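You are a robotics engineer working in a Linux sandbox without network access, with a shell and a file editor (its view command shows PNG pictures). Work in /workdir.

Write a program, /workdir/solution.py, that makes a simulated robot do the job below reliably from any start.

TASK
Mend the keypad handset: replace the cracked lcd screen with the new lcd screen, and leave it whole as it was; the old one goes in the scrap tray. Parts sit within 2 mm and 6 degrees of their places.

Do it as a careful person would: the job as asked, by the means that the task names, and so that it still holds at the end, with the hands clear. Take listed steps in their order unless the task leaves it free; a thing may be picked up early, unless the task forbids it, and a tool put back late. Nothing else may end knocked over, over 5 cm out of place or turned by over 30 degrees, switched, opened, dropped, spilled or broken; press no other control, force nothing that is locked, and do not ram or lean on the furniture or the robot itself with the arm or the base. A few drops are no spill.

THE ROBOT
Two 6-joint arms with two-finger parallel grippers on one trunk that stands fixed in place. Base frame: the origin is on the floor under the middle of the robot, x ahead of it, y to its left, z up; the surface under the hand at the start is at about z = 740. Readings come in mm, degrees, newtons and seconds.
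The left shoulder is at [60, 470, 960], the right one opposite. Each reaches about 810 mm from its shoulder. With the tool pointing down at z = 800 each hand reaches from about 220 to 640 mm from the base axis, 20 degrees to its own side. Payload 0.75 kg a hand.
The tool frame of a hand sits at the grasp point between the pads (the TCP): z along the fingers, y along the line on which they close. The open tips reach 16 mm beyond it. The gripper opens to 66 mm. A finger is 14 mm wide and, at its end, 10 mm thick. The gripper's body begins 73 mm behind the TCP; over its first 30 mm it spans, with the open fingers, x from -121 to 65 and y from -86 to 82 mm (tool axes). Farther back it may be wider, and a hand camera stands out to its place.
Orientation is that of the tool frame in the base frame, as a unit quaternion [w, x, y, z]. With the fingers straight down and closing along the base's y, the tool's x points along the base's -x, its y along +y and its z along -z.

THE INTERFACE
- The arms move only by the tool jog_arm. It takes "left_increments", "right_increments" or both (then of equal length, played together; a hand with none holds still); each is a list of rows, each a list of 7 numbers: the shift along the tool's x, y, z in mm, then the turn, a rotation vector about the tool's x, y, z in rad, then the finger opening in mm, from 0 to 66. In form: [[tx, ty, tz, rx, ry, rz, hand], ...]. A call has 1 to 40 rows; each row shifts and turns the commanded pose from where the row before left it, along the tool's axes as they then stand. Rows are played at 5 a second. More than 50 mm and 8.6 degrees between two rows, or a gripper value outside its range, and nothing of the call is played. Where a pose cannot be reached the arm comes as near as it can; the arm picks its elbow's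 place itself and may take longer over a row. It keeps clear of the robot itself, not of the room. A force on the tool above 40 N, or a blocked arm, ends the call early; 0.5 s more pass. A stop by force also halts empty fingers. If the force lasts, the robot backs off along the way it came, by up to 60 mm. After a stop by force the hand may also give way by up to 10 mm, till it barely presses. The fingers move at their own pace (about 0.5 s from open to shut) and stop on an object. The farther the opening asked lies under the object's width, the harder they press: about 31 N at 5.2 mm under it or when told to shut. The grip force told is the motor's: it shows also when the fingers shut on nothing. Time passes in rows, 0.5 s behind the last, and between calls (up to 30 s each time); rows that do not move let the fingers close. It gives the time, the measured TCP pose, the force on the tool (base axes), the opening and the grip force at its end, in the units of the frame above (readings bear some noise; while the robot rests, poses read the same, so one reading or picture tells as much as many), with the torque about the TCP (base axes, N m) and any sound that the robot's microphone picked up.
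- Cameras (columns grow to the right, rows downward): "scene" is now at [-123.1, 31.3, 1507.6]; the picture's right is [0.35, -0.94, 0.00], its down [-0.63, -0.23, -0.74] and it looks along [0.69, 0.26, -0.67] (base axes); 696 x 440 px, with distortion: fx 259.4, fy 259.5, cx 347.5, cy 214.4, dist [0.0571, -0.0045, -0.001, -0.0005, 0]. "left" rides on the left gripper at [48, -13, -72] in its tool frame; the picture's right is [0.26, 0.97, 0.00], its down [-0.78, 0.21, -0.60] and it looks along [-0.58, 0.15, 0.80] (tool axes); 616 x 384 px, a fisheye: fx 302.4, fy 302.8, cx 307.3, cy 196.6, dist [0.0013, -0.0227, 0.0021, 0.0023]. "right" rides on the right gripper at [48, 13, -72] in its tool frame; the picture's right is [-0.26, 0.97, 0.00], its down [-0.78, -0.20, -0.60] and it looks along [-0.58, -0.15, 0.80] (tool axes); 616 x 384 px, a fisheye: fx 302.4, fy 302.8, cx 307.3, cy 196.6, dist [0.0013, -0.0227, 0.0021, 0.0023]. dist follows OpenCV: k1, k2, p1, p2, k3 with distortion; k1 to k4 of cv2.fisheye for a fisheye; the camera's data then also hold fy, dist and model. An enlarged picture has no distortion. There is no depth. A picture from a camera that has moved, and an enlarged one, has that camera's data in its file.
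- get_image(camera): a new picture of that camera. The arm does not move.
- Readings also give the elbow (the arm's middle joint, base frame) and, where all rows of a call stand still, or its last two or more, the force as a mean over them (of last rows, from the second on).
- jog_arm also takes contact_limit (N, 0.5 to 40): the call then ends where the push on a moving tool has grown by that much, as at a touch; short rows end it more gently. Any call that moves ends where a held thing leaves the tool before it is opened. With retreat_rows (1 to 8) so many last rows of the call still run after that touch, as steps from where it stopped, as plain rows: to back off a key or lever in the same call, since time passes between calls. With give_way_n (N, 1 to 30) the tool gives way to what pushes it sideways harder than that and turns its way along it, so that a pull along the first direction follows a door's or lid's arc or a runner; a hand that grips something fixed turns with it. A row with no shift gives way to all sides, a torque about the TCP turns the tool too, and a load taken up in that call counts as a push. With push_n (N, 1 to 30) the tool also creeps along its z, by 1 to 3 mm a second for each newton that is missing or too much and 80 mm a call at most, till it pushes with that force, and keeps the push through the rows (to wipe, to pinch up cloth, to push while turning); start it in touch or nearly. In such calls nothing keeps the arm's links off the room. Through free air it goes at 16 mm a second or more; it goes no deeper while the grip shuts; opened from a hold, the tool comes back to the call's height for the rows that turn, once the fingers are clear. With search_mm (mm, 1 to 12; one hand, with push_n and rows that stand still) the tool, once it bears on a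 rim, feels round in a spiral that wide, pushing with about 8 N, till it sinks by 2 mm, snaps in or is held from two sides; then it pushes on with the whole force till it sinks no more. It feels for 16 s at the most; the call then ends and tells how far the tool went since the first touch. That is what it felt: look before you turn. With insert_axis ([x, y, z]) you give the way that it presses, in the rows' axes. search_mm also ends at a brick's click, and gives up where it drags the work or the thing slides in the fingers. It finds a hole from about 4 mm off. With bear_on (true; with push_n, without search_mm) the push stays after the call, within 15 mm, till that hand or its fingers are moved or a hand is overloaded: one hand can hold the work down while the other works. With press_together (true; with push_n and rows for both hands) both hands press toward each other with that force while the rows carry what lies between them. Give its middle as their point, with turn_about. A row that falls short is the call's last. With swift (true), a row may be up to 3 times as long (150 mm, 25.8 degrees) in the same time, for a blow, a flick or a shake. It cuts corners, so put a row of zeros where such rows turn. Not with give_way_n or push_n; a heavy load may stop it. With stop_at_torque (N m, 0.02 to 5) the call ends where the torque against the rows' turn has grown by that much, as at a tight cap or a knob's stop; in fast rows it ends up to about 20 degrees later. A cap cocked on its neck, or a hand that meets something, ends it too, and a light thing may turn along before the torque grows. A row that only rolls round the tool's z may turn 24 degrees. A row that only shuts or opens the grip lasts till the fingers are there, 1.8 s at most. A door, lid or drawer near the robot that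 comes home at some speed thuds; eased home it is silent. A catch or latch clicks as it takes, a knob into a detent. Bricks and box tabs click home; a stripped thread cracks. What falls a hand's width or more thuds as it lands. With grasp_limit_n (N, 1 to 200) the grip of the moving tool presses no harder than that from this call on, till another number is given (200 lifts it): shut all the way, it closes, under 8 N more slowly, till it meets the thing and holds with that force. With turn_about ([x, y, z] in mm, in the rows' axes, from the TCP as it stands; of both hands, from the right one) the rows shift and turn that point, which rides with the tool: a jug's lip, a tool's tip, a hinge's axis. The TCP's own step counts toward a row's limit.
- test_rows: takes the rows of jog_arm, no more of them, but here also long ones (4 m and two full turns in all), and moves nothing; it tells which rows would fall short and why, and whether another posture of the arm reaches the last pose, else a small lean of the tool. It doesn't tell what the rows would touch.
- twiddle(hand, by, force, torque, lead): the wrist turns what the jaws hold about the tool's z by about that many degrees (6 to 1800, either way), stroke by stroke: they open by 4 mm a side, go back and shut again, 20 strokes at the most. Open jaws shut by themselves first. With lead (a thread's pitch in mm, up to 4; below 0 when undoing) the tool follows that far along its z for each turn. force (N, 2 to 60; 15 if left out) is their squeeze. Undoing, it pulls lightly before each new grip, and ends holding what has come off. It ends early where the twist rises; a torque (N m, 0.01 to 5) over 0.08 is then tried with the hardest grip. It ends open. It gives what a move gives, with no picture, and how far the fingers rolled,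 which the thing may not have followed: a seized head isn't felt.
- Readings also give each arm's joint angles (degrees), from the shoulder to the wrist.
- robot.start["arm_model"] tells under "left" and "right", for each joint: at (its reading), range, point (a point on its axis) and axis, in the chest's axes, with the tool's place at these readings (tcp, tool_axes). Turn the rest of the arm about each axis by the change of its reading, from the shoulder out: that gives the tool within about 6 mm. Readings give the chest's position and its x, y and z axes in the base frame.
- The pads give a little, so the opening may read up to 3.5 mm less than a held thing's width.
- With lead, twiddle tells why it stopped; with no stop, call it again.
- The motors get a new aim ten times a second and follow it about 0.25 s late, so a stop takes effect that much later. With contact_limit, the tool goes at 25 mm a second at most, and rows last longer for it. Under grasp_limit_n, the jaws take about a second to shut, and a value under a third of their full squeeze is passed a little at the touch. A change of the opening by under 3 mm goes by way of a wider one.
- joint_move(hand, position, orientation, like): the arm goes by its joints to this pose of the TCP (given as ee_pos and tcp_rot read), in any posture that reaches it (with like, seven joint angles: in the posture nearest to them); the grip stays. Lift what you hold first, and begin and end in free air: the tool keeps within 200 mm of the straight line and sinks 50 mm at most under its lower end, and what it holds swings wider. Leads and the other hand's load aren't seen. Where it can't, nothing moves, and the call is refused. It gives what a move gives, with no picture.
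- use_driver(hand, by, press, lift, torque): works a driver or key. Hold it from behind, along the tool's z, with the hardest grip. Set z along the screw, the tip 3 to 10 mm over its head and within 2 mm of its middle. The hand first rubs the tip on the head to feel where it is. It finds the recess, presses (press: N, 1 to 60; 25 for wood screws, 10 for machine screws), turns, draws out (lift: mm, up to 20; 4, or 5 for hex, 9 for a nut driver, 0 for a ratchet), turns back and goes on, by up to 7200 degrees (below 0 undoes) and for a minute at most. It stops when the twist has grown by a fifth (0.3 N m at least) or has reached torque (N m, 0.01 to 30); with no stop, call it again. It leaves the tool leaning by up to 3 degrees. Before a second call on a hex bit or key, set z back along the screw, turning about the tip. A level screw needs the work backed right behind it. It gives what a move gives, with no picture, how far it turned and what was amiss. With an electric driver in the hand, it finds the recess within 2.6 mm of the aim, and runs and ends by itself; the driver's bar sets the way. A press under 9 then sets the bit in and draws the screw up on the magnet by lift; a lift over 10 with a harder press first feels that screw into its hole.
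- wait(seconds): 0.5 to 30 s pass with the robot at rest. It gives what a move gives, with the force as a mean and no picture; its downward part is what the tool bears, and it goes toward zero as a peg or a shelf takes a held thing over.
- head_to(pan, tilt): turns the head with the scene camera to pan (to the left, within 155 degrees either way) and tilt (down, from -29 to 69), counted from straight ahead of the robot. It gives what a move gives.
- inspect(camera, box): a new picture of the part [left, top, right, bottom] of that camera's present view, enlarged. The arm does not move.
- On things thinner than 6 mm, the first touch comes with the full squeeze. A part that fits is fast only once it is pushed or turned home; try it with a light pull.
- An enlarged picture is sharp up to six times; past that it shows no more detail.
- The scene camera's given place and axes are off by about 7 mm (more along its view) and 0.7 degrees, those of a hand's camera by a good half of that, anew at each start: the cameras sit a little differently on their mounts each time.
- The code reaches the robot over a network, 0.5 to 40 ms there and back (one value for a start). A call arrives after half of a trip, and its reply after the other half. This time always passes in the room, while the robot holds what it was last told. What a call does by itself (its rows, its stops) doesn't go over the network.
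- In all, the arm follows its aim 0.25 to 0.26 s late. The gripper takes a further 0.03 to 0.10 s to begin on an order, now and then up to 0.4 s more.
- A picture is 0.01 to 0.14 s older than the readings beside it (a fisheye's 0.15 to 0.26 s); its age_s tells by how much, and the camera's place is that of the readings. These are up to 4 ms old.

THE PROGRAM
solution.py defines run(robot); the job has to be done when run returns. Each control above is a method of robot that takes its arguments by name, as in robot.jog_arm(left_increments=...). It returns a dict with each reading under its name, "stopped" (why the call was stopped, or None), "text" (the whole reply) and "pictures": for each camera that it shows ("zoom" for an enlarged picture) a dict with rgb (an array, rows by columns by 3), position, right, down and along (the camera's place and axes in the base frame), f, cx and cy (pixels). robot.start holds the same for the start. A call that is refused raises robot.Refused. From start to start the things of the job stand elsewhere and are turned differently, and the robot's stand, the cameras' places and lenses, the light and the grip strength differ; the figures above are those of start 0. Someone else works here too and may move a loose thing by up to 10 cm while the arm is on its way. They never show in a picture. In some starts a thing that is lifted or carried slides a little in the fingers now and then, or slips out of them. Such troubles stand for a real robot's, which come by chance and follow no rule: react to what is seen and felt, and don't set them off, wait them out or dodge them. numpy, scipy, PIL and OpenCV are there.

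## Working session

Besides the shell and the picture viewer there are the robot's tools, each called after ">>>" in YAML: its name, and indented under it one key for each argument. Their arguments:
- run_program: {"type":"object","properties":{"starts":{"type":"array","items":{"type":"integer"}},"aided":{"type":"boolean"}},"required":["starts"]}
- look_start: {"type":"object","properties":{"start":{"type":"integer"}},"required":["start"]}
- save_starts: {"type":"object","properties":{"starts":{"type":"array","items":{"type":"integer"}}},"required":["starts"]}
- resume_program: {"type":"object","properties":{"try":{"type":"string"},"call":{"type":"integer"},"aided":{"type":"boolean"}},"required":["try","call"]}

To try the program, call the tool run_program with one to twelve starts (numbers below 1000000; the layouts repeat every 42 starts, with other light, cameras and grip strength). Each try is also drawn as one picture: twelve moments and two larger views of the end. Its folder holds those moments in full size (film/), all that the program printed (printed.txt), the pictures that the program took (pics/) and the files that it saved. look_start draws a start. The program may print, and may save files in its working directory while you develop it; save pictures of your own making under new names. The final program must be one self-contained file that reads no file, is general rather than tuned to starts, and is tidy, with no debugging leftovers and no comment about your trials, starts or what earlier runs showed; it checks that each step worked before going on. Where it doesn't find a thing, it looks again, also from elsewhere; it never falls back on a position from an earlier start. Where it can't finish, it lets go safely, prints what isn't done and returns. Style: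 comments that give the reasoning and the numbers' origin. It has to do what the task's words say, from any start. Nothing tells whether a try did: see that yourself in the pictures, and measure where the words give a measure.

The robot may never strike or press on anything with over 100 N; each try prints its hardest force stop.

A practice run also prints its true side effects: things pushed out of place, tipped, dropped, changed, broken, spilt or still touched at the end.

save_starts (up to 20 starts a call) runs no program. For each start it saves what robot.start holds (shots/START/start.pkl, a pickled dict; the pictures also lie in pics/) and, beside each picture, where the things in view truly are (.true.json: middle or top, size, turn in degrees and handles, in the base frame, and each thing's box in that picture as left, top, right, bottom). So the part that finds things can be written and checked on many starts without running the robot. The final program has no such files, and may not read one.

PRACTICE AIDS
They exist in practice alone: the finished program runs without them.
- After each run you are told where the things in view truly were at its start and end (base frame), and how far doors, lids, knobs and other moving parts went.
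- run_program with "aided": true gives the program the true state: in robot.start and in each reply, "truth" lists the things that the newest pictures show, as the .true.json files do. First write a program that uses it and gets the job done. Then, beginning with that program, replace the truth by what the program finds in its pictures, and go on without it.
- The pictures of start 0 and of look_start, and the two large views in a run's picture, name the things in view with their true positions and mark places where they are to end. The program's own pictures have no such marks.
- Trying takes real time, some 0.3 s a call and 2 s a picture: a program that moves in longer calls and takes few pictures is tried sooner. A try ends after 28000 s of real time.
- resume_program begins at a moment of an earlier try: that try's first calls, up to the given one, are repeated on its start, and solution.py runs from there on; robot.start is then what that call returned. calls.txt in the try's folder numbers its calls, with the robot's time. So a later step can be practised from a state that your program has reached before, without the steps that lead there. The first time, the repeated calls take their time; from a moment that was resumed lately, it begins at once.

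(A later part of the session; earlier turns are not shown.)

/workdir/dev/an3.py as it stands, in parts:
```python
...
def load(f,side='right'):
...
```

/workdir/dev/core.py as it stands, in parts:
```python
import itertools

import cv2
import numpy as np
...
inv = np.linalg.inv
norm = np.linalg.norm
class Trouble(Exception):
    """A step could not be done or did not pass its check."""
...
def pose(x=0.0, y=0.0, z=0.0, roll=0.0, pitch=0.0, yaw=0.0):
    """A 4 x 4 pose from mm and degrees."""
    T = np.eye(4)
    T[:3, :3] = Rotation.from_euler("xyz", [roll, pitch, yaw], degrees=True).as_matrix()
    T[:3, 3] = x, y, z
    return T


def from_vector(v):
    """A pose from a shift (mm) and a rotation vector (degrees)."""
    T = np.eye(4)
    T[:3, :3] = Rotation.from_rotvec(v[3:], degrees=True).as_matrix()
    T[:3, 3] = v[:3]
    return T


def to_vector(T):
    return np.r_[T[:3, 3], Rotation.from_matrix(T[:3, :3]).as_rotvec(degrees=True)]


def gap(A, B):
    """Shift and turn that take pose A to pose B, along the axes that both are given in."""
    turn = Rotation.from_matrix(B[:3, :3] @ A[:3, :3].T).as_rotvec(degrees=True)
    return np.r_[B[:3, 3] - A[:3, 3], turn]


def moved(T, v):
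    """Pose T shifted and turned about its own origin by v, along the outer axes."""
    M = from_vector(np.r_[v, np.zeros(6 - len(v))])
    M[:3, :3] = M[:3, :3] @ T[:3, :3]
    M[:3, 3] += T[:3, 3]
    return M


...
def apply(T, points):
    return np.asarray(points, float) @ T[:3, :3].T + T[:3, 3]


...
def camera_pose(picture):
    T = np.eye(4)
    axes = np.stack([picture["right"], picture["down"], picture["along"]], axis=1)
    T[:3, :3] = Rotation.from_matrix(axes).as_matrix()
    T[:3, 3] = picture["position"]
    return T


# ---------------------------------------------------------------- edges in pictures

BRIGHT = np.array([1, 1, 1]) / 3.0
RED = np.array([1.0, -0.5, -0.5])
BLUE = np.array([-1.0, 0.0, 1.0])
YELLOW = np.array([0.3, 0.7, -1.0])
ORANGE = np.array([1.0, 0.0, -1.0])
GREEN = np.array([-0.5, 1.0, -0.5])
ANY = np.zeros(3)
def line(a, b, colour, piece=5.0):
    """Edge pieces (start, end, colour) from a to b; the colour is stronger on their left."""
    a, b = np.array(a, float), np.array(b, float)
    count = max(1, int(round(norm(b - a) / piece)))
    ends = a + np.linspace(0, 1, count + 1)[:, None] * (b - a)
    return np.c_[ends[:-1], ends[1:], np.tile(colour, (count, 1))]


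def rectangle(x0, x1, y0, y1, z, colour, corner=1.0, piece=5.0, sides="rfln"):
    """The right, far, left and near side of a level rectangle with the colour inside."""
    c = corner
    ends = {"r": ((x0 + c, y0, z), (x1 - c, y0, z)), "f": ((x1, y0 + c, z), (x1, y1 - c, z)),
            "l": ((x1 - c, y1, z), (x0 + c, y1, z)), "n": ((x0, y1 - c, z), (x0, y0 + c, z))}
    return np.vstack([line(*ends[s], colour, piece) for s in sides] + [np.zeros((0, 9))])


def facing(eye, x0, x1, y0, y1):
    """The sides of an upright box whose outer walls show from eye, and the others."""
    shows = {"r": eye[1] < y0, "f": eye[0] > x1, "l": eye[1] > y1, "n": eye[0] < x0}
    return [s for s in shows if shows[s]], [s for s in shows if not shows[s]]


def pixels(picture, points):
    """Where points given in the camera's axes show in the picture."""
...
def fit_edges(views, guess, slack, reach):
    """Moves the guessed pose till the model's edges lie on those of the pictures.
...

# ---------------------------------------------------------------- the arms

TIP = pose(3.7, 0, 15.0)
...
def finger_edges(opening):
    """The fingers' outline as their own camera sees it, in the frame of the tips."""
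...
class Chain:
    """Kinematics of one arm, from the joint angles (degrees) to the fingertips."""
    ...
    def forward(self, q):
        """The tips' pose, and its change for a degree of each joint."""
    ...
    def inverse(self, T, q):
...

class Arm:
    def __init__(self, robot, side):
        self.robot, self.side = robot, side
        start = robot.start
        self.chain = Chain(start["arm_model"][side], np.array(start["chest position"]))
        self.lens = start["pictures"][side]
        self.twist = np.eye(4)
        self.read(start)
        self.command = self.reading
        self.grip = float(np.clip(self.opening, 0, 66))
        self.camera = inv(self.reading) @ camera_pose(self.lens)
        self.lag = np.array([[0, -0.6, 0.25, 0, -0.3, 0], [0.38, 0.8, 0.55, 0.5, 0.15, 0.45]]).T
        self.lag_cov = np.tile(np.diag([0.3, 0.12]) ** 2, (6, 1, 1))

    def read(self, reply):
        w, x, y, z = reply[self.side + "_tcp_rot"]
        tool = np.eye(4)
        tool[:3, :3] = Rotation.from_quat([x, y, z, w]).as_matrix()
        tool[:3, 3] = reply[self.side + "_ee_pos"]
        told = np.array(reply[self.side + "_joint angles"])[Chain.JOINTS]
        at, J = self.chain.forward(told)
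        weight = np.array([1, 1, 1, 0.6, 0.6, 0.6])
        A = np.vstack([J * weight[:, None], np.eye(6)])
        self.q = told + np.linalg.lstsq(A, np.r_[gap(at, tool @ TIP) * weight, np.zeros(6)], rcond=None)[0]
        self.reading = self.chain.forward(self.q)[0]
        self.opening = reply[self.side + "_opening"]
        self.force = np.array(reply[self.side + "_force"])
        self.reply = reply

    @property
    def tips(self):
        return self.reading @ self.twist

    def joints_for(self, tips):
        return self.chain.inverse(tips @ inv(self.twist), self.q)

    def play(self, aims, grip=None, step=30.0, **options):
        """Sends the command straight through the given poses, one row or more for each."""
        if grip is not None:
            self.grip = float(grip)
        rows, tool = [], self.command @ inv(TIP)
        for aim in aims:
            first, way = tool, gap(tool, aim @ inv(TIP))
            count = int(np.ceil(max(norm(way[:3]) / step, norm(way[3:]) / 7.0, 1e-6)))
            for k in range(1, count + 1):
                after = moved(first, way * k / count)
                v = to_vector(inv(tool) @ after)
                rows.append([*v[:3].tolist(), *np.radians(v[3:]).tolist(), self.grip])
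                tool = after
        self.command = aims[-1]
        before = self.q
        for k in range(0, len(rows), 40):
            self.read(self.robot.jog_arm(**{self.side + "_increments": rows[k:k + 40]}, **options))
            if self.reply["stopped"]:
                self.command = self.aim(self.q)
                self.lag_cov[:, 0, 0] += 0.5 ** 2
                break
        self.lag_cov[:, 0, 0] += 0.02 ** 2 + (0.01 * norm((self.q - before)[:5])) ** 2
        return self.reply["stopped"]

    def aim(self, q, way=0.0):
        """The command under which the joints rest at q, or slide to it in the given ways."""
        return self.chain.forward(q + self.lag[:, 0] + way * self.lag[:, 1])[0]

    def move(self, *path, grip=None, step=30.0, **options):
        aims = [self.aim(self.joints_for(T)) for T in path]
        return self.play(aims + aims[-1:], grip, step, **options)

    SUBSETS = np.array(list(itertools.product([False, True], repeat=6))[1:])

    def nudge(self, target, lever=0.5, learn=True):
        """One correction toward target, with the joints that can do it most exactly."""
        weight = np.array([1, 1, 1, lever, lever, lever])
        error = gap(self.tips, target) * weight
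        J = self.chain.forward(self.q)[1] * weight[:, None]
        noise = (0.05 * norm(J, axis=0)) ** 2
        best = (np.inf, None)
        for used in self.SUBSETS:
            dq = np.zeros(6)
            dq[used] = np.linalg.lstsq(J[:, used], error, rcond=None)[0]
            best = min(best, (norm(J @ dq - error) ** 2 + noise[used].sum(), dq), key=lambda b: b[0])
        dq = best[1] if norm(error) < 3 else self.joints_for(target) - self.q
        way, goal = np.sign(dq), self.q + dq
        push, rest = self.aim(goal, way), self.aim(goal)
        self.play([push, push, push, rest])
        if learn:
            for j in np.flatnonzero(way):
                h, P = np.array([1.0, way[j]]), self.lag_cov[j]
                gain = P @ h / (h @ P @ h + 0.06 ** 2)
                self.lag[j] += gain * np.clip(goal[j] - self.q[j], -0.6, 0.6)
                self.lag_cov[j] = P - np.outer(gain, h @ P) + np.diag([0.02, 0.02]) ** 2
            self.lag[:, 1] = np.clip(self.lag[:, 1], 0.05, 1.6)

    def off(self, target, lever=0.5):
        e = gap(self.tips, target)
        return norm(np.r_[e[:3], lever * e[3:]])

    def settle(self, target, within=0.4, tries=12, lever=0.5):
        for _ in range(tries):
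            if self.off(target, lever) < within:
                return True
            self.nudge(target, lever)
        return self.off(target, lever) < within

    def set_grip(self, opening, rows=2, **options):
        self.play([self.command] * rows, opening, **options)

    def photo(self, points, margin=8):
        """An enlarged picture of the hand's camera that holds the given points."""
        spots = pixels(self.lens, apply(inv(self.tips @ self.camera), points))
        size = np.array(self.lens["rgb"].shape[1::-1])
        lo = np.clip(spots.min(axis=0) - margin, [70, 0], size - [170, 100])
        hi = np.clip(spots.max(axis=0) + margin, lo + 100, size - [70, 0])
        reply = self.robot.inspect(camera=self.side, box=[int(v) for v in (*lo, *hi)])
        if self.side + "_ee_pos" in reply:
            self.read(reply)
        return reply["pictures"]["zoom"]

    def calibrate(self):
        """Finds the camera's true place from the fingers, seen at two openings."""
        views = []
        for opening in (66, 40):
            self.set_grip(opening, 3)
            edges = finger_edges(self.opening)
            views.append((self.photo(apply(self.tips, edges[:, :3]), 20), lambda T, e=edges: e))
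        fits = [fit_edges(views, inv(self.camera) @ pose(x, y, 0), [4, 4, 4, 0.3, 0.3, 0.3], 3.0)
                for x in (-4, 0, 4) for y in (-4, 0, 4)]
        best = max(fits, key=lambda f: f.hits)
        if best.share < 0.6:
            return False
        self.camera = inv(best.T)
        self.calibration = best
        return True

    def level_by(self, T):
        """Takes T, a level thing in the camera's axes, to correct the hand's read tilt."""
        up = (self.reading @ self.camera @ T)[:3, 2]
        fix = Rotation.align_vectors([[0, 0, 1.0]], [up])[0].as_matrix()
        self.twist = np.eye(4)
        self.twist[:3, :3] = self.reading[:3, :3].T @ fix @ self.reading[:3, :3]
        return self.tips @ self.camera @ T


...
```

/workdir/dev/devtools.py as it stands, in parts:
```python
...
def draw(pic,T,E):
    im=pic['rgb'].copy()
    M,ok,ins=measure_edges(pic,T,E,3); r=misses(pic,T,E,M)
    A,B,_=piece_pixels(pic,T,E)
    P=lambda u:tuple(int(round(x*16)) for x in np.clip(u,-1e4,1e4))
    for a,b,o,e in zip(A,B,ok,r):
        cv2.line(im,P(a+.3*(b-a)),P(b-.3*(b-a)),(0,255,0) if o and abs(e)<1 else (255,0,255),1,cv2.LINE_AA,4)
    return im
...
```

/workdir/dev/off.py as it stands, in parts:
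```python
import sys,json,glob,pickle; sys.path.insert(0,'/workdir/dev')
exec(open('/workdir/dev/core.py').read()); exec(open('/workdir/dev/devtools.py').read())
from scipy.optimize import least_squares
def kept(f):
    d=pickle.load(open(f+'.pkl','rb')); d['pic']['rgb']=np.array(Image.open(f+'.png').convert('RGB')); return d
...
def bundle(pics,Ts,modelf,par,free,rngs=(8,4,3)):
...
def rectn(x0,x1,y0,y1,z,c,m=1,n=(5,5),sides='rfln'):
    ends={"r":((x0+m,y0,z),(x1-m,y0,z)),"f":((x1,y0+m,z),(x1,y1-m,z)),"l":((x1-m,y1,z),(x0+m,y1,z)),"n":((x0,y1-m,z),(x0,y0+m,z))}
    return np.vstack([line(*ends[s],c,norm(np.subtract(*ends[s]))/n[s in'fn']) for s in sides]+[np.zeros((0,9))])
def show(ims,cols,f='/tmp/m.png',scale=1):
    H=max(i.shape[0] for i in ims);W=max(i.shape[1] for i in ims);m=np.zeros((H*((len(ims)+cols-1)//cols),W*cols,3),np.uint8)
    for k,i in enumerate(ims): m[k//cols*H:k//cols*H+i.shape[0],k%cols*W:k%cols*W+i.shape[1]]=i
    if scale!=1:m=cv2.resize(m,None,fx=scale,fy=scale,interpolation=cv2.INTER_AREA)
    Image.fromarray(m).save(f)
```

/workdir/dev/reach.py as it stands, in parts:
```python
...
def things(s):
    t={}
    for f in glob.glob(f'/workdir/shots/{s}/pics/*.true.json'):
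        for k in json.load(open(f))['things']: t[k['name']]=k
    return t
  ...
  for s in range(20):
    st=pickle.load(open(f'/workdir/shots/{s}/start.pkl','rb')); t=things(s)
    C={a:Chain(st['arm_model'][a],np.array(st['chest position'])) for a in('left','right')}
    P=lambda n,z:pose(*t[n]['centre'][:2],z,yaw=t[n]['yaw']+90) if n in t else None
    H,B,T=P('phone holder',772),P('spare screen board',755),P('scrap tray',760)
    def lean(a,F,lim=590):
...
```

View /tmp/m.png

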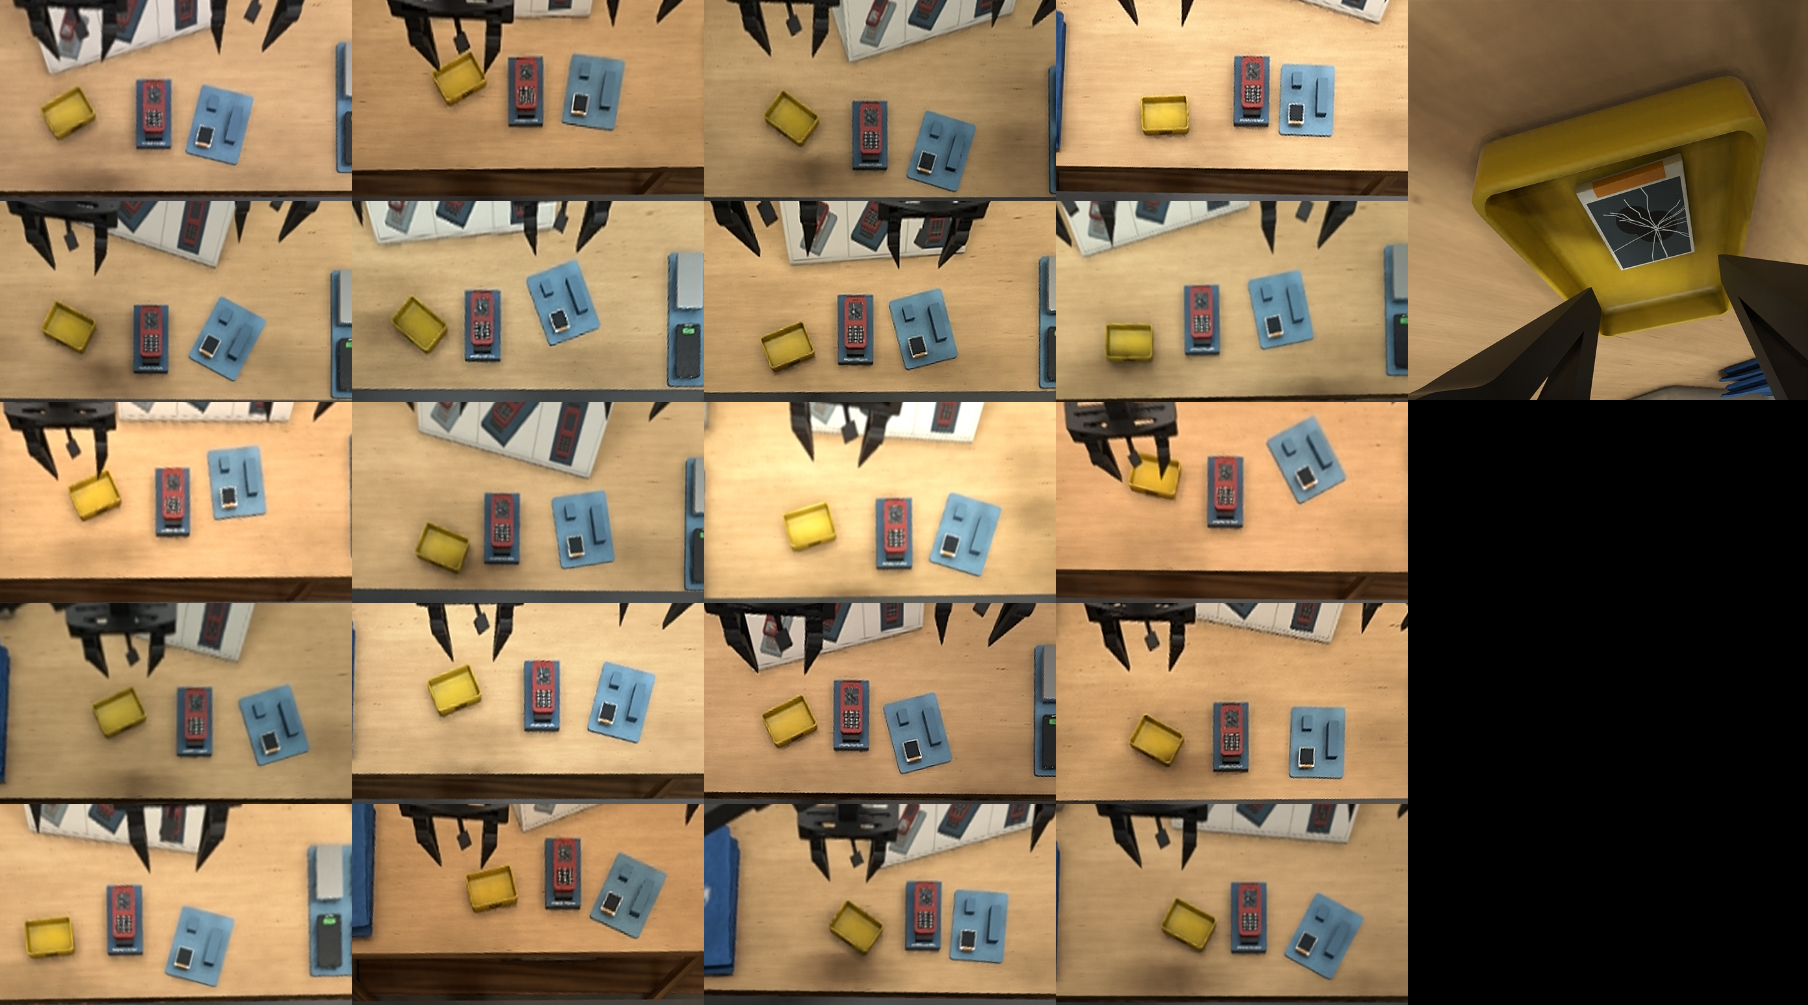

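```bash
cd /workdir; cat > dev/ba8.py <<'EOF'
exec(open('/workdir/dev/off.py').read())
D='/workdir/runs/007_start2/'
ds=[kept(f'/workdir/runs/005_start2/b{i}') for i in range(5)]
Ts=[T@pose(z=-1) for T in pickle.load(open('/tmp/bT.pkl','rb'))]
for n in ('30','31','32'):
    d=kept(glob.glob(D+n+'_*.png')[0][:-4]); ds.append(d); Ts.append(d['P']@inv(pose(-44,28,3)))
pics=[d['pic'] for d in ds]
par=dict(X=85,Y=65,Z=-5,ax=0,ay=-32,al=42,aw=12,az=10,bx=40,by=28,bl=15.5,bw=10.5,bz=7,cx=-44,cy=28,i0=-18.22,i1=21.9,iw=16.56,o1=-19.09,ow=12.04,ll=22.9,lw=18)
def model(p,e,i):
    o=[rectn(-p['X'],p['X'],-p['Y'],p['Y'],p['Z'],BLUE,12,(14,10))]
    if i<5:
        o.append(rectn(p['ax']-p['al'],p['ax']+p['al'],p['ay']-p['aw'],p['ay']+p['aw'],p['az'],ANY,1,(10,3)))
        o.append(rectn(p['bx']-p['bl'],p['bx']+p['bl'],p['by']-p['bw'],p['by']+p['bw'],p['bz'],ANY,1,(5,3)))
    x,y,z=p['cx'],p['cy'],7
    o.append(rectn(x-p['ll'],x+p['ll'],y-p['lw'],y+p['lw'],z,BRIGHT,1,(6,5),facing(e,-66.5,-20.5,10.5,46.5)[1]))
    o.append(rectn(x+p['i0'],x+p['i1'],y-p['iw'],y+p['iw'],z,-BRIGHT,1,(6,5)))
    o.append(rectn(x-22.7,x+p['o1'],y-p['ow'],y+p['ow'],z,ORANGE,.7,(1,4),'lrf'))
    return np.vstack(o)
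par,Ts=bundle(pics,Ts,model,par,[k for k in par if k not in('X',)],(10,6,4,3,3))
d=kept(D+'tray'); T=d['T']
m=lambda T:rectangle(-55,55,-40,40,18,YELLOW,10,8)
f=max((fit_edges([(d['pic'],m)],T@pose(a,b),[8,8,8,2,2,4],5) for a in(-8,0,8) for b in(-8,0,8)),key=lambda f:f.hits);print(f.hits,f.shown,to_vector(inv(T)@f.T))
show([draw(pics[i],Ts[i],model(par,inv(Ts[i])[:3,3],i)) for i in (2,6)]+[draw(d['pic'],f.T,m(0))],3,scale=.8)
EOF
python3 dev/ba8.py
```

```text
med 0.08 Y=64.93(0.02) Z=-5.03(0.06) ax=-0.18(0.04) ay=-32.00(0.03) al=41.80(0.02) aw=11.77(0.01) az=9.80(0.07) bx=39.98(0.05) by=27.96(0.03) bl=15.75(0.02) bw=10.76(0.01) bz=6.39(0.09) cx=-44.12(0.02) cy=28.02(0.02) i0=-18.10(0.02) i1=21.87(0.02) iw=16.49(0.01) o1=-18.96(0.02) ow=12.00(0.02) ll=22.97(0.02) lw=17.94(0.01)
26 38 [-0.57 -6.01 -1.68  0.08  1.48 -2.81]
```

View /tmp/m.png

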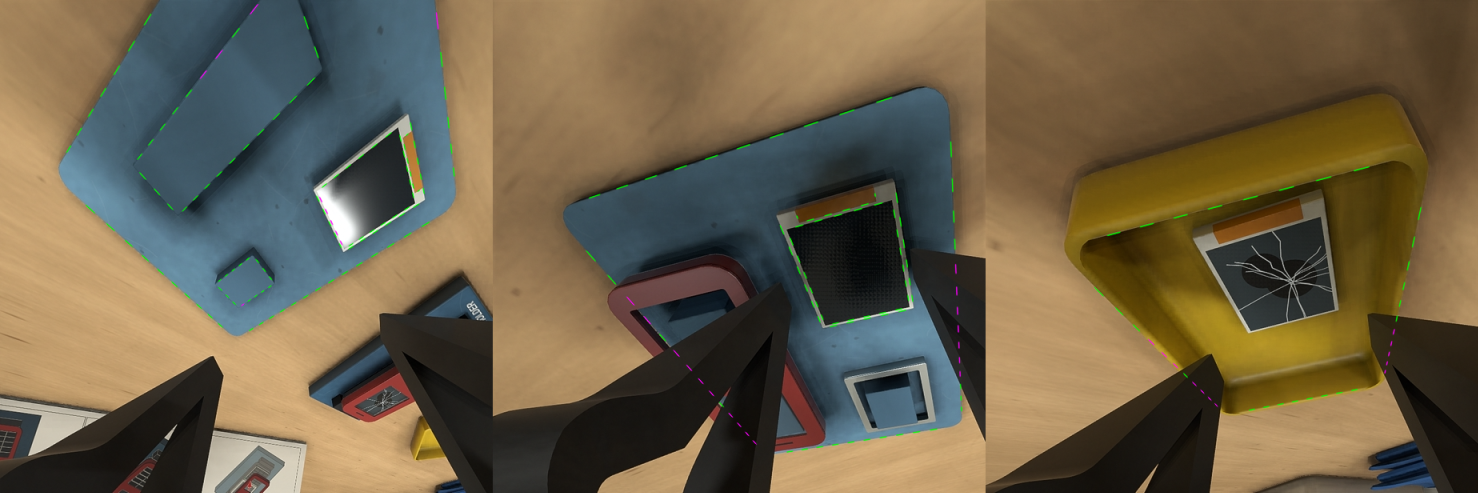

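```bash
cd /workdir; mkdir -p dev/old; cp dev/core.py dev/old/core1.py; python3 - <<'EOF'
s=open('dev/core.py').read()
a=s.index('# ---------------------------------------------------------------- the arms')
head=s[:a].replace('import itertools\n\n','')
head+='''def rectify(picture, T, xs, ys, z):
    """The picture redrawn on the level z of frame T (camera's axes); NaN where it shows nothing."""
    points = apply(T, np.stack(np.meshgrid(xs, ys, [z], indexing="ij"), axis=-1)[:, :, 0])
    spots = np.clip(pixels(picture, points), -9, 9999).astype(np.float32)
    blur = 0.4 * (xs[1] - xs[0]) * picture["f"] / norm(points.mean(axis=(0, 1)))
    rgb = cv2.GaussianBlur(picture["rgb"].astype(np.float32), (0, 0), max(blur, 0.3))
    return cv2.remap(rgb, spots[..., 0], spots[..., 1], cv2.INTER_LINEAR, borderValue=[np.nan] * 3)


def search(picture, guess, edges, radius, turn, step, count):
    """The likeliest poses within radius mm and turn degrees of the guess, in its own plane."""
    middles = (edges[:, :2] + edges[:, 3:5]) / 2
    normals = (edges[:, 3:5] - edges[:, :2]) @ [[0, 1.0], [-1.0, 0]]
    normals /= norm(normals, axis=1)[:, None]
    size = norm(middles, axis=1).max()
    n, m = int(radius / step) + 1, int(size / step) + 2
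    axis = step * np.arange(-n - m, n + m + 1)
    kinds, kind = np.unique(edges[:, [2, 6, 7, 8]], axis=0, return_inverse=True)
    levels = {z: np.log(rectify(picture, guess, axis, axis, z) + 12) for z in set(kinds[:, 0])}
    slopes = []
    for z, *colour in kinds:
        slope = np.array(np.gradient(cv2.GaussianBlur(levels[z] @ np.float32(colour), (5, 5), 0.9)))
        slopes.append(np.nan_to_num(slope / np.sqrt((slope ** 2).sum(axis=0) + 0.04 ** 2)))
    best, yaws = np.full((2 * n + 1, 2 * n + 1), -np.inf), np.zeros((2 * n + 1, 2 * n + 1))
    for yaw in np.linspace(-turn, turn, 1 + 2 * int(np.ceil(np.radians(turn) * size / (1.5 * step)))):
        R = pose(yaw=yaw)[:2, :2]
        score = np.zeros(best.shape, np.float32)
        cells = np.rint(middles @ R.T / step).astype(int) + m
        for (i, j), (nx, ny), k in zip(cells, np.float32(normals @ R.T), kind.ravel()):
            gx, gy = slopes[k][:, i:i + 2 * n + 1, j:j + 2 * n + 1]
            score += nx * gx + ny * gy
        yaws[score > best] = yaw
        best = np.maximum(best, score)
    poses = []
    for _ in range(count):
        i, j = np.unravel_index(best.argmax(), best.shape)
        poses.append(guess @ pose((i - n) * step, (j - n) * step, yaw=yaws[i, j]))
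        best[max(i - 2, 0):i + 3, max(j - 2, 0):j + 3] = -np.inf
    return poses


'''
arms=s[a:]
b=arms.index('class Arm:')
arms=arms[:b]+'''class Arm:
    SCATTER = np.array([0.05, 0.13, 0.12, 0.12, 0.16, 0.10])

    def __init__(self, robot, side):
        self.robot, self.side = robot, side
        start = robot.start
        self.chain = Chain(start["arm_model"][side], np.array(start["chest position"]))
        self.lens = start["pictures"][side]
        self.twist = np.eye(4)
        self.read(start)
        self.command = self.reading
        self.grip = float(np.clip(self.opening, 0, 66))
        self.camera = inv(self.reading) @ camera_pose(self.lens)
        self.calibrated = False
        self.sounds = ""
        self.lag = np.array([[0, -0.6, 0.25, 0, -0.3, 0], [0.38, 0.8, 0.55, 0.3, 0.15, 0.35]]).T
        self.lag_cov = np.tile(np.diag([0.3, 0.12]) ** 2, (6, 1, 1))

    def read(self, reply):
        w, x, y, z = reply[self.side + "_tcp_rot"]
        tool = np.eye(4)
        tool[:3, :3] = Rotation.from_quat([x, y, z, w]).as_matrix()
        tool[:3, 3] = reply[self.side + "_ee_pos"]
        told = np.array(reply[self.side + "_joint angles"])[Chain.JOINTS]
        at, J = self.chain.forward(told)
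        weight = np.array([1, 1, 1, 0.6, 0.6, 0.6])
        A = np.vstack([J * weight[:, None], np.eye(6)])
        self.q = told + np.linalg.lstsq(A, np.r_[gap(at, tool @ TIP) * weight, np.zeros(6)], rcond=None)[0]
        self.reading = self.chain.forward(self.q)[0]
        self.opening = reply[self.side + "_opening"]
        self.force = np.array(reply[self.side + "_force"])

    @property
    def tips(self):
        return self.reading @ self.twist

    @property
    def eye(self):
        return self.tips @ self.camera

    def joints_for(self, tips, near=None):
        return self.chain.inverse(tips @ inv(self.twist), self.q if near is None else near)

    def aim(self, q, way=0.0):
        """The command under which the joints rest at q, or slide to it in the given ways."""
        return self.chain.forward(q + self.lag[:, 0] + way * self.lag[:, 1])[0]

    def send(self, aims, grip=None, **options):
        """Sends the command through the given poses, one row or more for each."""
        if grip is not None:
            self.grip = float(grip)
        rows, tool = [], self.command @ inv(TIP)
        for aim in aims:
            way = gap(tool, aim @ inv(TIP))
            for left in range(int(max(norm(way[:3]) / 45, norm(way[3:]) / 8)) + 1, 0, -1):
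                v = to_vector(inv(tool) @ aim @ inv(TIP)) / left
                shift, turn = np.round(v[:3], 1), np.round(np.radians(v[3:]), 3)
                tool = tool @ from_vector(np.r_[shift, np.degrees(turn)])
                rows.append([*shift.tolist(), *turn.tolist(), self.grip])
        self.command = tool @ TIP
        before = self.q
        for k in range(0, len(rows), 40):
            reply = self.robot.jog_arm(**{self.side + "_increments": rows[k:k + 40]}, **options)
            self.read(reply)
            self.sounds += "".join(line for line in reply["text"].splitlines() if line.startswith("heard"))
            if reply["stopped"]:
                self.command = self.aim(self.q)
                self.lag_cov[:, 0, 0] += 0.5 ** 2
                raise Trouble(f"the {self.side} arm was stopped: {reply['stopped']}")
        self.lag_cov[:, 0, 0] += 0.02 ** 2 + (0.01 * norm((self.q - before)[:5])) ** 2

    def run_joints(self, path, free=True, rest=True, **options):
        """Drives the joints through path, each pushed through its friction the way it has to go."""
        ways = np.clip(np.diff([self.q, *path], axis=0) / 0.04, -1, 1)
        aims = [self.aim(self.q, ways[0])] + [self.aim(q, way) for q, way in zip(path, ways)]
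        aims += aims[-1:] * 2 + [self.aim(path[-1])] * (2 if rest else 0)
        self.send(aims, **options)
        if free:
            for j in np.flatnonzero(np.abs(ways[-1]) == 1):
                h, P = np.array([1.0, ways[-1, j]]), self.lag_cov[j]
                gain = P @ h / (h @ P @ h + self.SCATTER[j] ** 2)
                self.lag[j] += gain * np.clip(path[-1][j] - self.q[j], -1.0, 1.0)
                self.lag_cov[j] = P - np.outer(gain, h @ P) + np.diag([0.01, 0.01]) ** 2
            self.lag[:, 1] = np.clip(self.lag[:, 1], 0.1, 1.4)

    def move(self, target, step=25.0, **options):
        """Moves the tips straight to target, step mm a row, slower over the last rows."""
        way, path = gap(self.tips, target), [self.q]
        count = int(max(norm(way[:3]) / step, norm(way[3:]) / 6)) + 1
        shares = np.r_[1:count, count - np.array([0.5, 0.15, 0] if step > 10 else [0])] / count
        for share in shares:
            path.append(self.joints_for(moved(self.tips, way * share), path[-1]))
        self.run_joints(path[1:], **options)

    def nudge(self, target, **options):
        """One small correction toward target, by the big joints as far as they can do it."""
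        dq = self.joints_for(target) - self.q
        wrist = dq[3:] * (np.abs(dq[3:]) > [0.3, 0.0, 0.12])
        J = self.chain.forward(self.q)[1]
        big = np.linalg.solve(J[:3, :3], J[:3] @ dq - J[:3, 3:] @ wrist)
        big *= np.abs(big) > [0.012, 0.03, 0.03]
        self.run_joints([self.q + np.r_[big, wrist]], **options)

    def settle(self, target, good, tries):
        """Nudges till good(the error that is left, in mm and degrees) holds."""
        for _ in range(tries):
            if good(gap(self.tips, target)):
                return True
            self.nudge(target)
        return good(gap(self.tips, target))

    def set_grip(self, opening, **options):
        self.send([self.command] * 3, opening, **options)

    def photo(self, points, margin=8):
        """An enlarged picture of the hand's camera that holds the given points."""
        spots = pixels(self.lens, apply(inv(self.eye), points))
        size = np.array(self.lens["rgb"].shape[1::-1])
        lo = np.clip(spots.min(axis=0) - margin, [70, 0], size - [170, 100])
        hi = np.clip(spots.max(axis=0) + margin, lo + 100, size - [70, 0])
        return self.robot.inspect(camera=self.side, box=[int(v) for v in (*lo, *hi)])["pictures"]["zoom"]

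    def calibrate(self):
        """Finds the camera's true place from the fingers, seen at two openings."""
        views = []
        for opening in (66, 40):
            self.set_grip(opening)
            edges = finger_edges(self.opening)
            views.append((self.photo(apply(self.tips, edges[:, :3]), 20), lambda T, e=edges: e))
        fits = [fit_edges(views, inv(self.camera) @ pose(x, y, 0), [4, 4, 4, 0.3, 0.3, 0.3], 3.0)
                for x in (-4, 0, 4) for y in (-4, 0, 4)]
        best = max(fits, key=lambda f: f.hits)
        if best.share > 0.7:
            self.camera, self.calibrated = inv(best.T), True
        return self.calibrated

    def level_by(self, T):
        """Takes T, a level thing in the camera's axes, to correct the hand's read tilt."""
        up = (self.reading @ self.camera @ T)[:3, 2]
        fix = Rotation.align_vectors([[0, 0, 1.0]], [up])[0].as_matrix()
        self.twist = np.eye(4)
        self.twist[:3, :3] = self.reading[:3, :3].T @ fix @ self.reading[:3, :3]


def hand_pose(lean, x=0.0, y=0.0, z=0.0):
    """The tips over a part's frame: closing across it, the fingers leaning ahead along its x."""
    return pose(x, y, z, pitch=180 - lean)
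'''
open('dev/core.py','w').write(head+arms)
EOF
cat > dev/things.py <<'EOF'


# ---------------------------------------------------------------- the things

def outline(eye, x, y, top, bottom, colour, corner, piece):
    """The outline of an upright box: top edges, or bottom edges where a wall shows."""
    shown, hidden = facing(eye, -x, x, -y, y)
    sides = [rectangle(-x, x, -y, y, top, colour, corner, piece, hidden)]
    if bottom is not None:
        sides.append(rectangle(-x, x, -y, y, bottom, colour, corner, piece, shown))
    return np.vstack(sides)


def holder_edges(eye):
    return rectangle(-80.3, 80.3, -42, 42, -15.4, BLUE, 3, 8)


def body_edges(eye):
    return np.vstack([rectangle(-56, 56, -23.6, 23.6, -0.7, -BLUE, 9, 8, "lr"),
                      rectangle(-50, -6.15, -20, 20, 1.4, -GREEN, 3, 4, "f")])


def board_edges(eye):
    return rectangle(-85, 85, -64.9, 64.9, -5, BLUE, 12, 8)


def tray_edges(eye):
    return outline(eye, 40, 55, 18, -4, YELLOW, 10, 8)


def front_edges(eye):
    return np.vstack([outline(eye, 57.9, 25.2, 5.8, None, RED, 12, 6),
                      rectangle(-48.6, -8.3, -18.45, 18.45, 5.8, -RED),
                      rectangle(4.65, 45.05, -16.5, 16.5, 5.8, -RED)])


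def bezel_edges(eye):
    return np.vstack([outline(eye, 25.2, 20.3, 5.1, None, BRIGHT, 2, 4),
                      rectangle(-21.5, 21.5, -16.5, 16.5, 5.1, -BRIGHT, 2, 4)])


def lcd_edges(eye):
    return np.vstack([outline(eye, 23, 18, 4, None, BRIGHT, 4, 4),
                      rectangle(-18.1, 21.9, -16.5, 16.5, 4, -BRIGHT, 1, 4),
                      rectangle(-23, -19, -12, 12, 4, ORANGE, 0.7, 4, "rfl")])


class Thing:
    """Something known by its edges; pose is where it was last seen, in the base frame."""

    def __init__(self, name, edges, half, level, step):
        self.name, self.edges, self.half, self.level, self.step = name, edges, half, level, step
        self.pose = None

    def model(self, T):
        return self.edges(inv(T)[:3, 3])

    def corners(self, T, margin=0.0):
        x, y = np.add(self.half, margin)
        return apply(T, [(x, y, 0), (x, -y, 0), (-x, y, 0), (-x, -y, 0)])

    def fit(self, picture, guess, slack, reach=2.0):
        return fit_edges([(picture, self.model)], guess, slack, reach)

    def find(self, picture, guess, radius, turn, height=5.0, tilt=2.0, count=3):
        """The best fit within radius mm and turn degrees of the guess (camera's axes)."""
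        poses = search(picture, guess, self.model(guess), radius, turn, self.step, count)
        slack = [2 * self.step, 2 * self.step, height, tilt, tilt, 3.0]
        return max((self.fit(picture, T, slack, 2.5 * self.step) for T in poses), key=lambda f: f.hits)
EOF
cat > dev/t1.py <<'EOF'
exec(open('/workdir/dev/off.py').read()); exec(open('/workdir/dev/things.py').read())
from reach import things
import time
TH=[(Thing('phone holder',lambda e:np.vstack([holder_edges(e),front_edges(e)]),(80,42),770,3),30),(Thing('spare screen board',board_edges,(85,65),750,3),90),(Thing('scrap tray',tray_edges,(40,55),744,3),90)]
for s in range(20):
    st=pickle.load(open(f'/workdir/shots/{s}/start.pkl','rb')); p=st['pictures']['scene']; C=camera_pose(p); t=things(s); o=''
    for th,turn in TH:
        t0=time.time()
        f=th.find(p,inv(C)@pose(450,-50,th.level),380,turn,.5,.3)
        v=to_vector(C@f.T); k=t[th.name]
        o+=' | %2d/%2d %6.1f %6.1f %5.1f %.1fs'%(f.hits,f.shown,v[0]-k['centre'][0],v[1]-k['centre'][1],v[5]-k['yaw']-90,time.time()-t0)
    print(s,o)
EOF
cd dev; python3 t1.py
```

```text
0  | 114/135   -7.8   -5.9  -0.1 0.7s | 62/62   -9.3   -3.6   0.0 0.8s | 27/38   -8.0   -5.1  -0.9 0.4s
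1  | 117/135   -1.6   -3.4   0.1 0.5s | 62/62   -3.4   -1.3   0.3 0.7s | 27/38   -5.9   -3.0   0.4 0.3s
2  | 110/135   -8.0   15.3   0.2 0.5s | 50/62   -9.5   18.5   0.5 0.7s | 19/38  -13.5   12.4   0.3 0.3s
3  | 119/135   -1.8   -5.4  -0.6 0.6s | 62/62   -4.9   -3.9  -0.9 0.6s | 23/38    1.2   -8.8  -2.2 0.3s
4  | 130/150  -13.3    0.6  -0.3 0.5s | 61/62  -17.0    5.2  -0.2 0.6s | 19/38  -11.7   -1.4  -0.3 0.3s
5  | 118/135   17.8   -1.2  -0.0 0.5s | 40/62   12.4   -1.6   0.3 0.6s | 38/38   14.7   -0.5  -0.3 0.4s
6  | 137/150    8.6   -0.6   0.1 0.6s | 56/62    8.2   -0.2   0.9 0.7s | 20/38    3.2   -0.2  -0.3 0.3s
7  | 125/150  -18.3   12.6   0.7 0.6s | 62/62  -18.0   13.8   0.8 0.8s | 24/38  -25.0    9.9   2.2 0.4s
8  | 101/135  -21.0   -1.0   0.9 0.6s | 62/62  -27.2    4.0   0.0 0.7s | 23/38  -24.3   -2.6   1.5 0.4s
9  | 124/150   13.4    3.1  -0.4 0.5s | 56/62   10.6    4.4  -0.9 0.7s | 27/38   14.0    3.0   0.2 0.3s
10  | 113/135    1.8    7.2   0.8 0.5s | 61/62    3.1    5.6   1.0 0.7s | 38/38   -3.1   10.6   1.8 0.4s
11  | 135/150    1.3    6.9  -0.2 0.7s | 57/62   -6.4    6.1  -0.0 0.8s | 33/38    0.7    6.3  -2.6 0.4s
12  | 108/135  -18.8   -2.7  -0.2 0.7s | 62/62  -20.4   -0.4  -0.3 1.0s | 27/38  -18.6   -2.0  -0.2 0.4s
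13  | 112/135   -6.2    8.4  -0.0 0.6s | 62/62   -9.5   11.0   0.8 0.7s | 26/38   -5.7   10.2  -0.2 0.3s
14  | 127/150   -2.6    9.2  -0.3 0.6s | 62/62   -4.3   10.2  -0.5 0.8s | 34/38   -5.2   11.0  -0.1 0.4s
15  | 116/135   -3.9   -5.8   0.0 0.5s | 62/62   -2.4   -4.9   0.5 0.7s | 19/38   -4.7   -7.5   0.8 0.3s
16  | 113/135  -11.6   12.8   0.8 0.5s | 62/62   -9.6   12.1   0.8 0.8s | 34/38  -15.3    8.5   3.0 0.4s
17  | 118/135   -0.5    8.4   0.3 0.8s | 61/62   -0.6    8.2   0.3 0.8s | 30/38   -6.6    8.7  -0.1 0.4s
18  | 118/135   -1.4  -11.1  -0.8 0.6s | 61/62   -4.5   -9.5  -0.4 0.9s | 21/38    2.2  -14.7  -0.8 0.4s
19  | 112/135   -5.6    0.9   0.3 0.7s | 59/62   -6.7    0.9  -0.2 0.9s | 28/38  -10.0    1.3   0.2 0.4s
```

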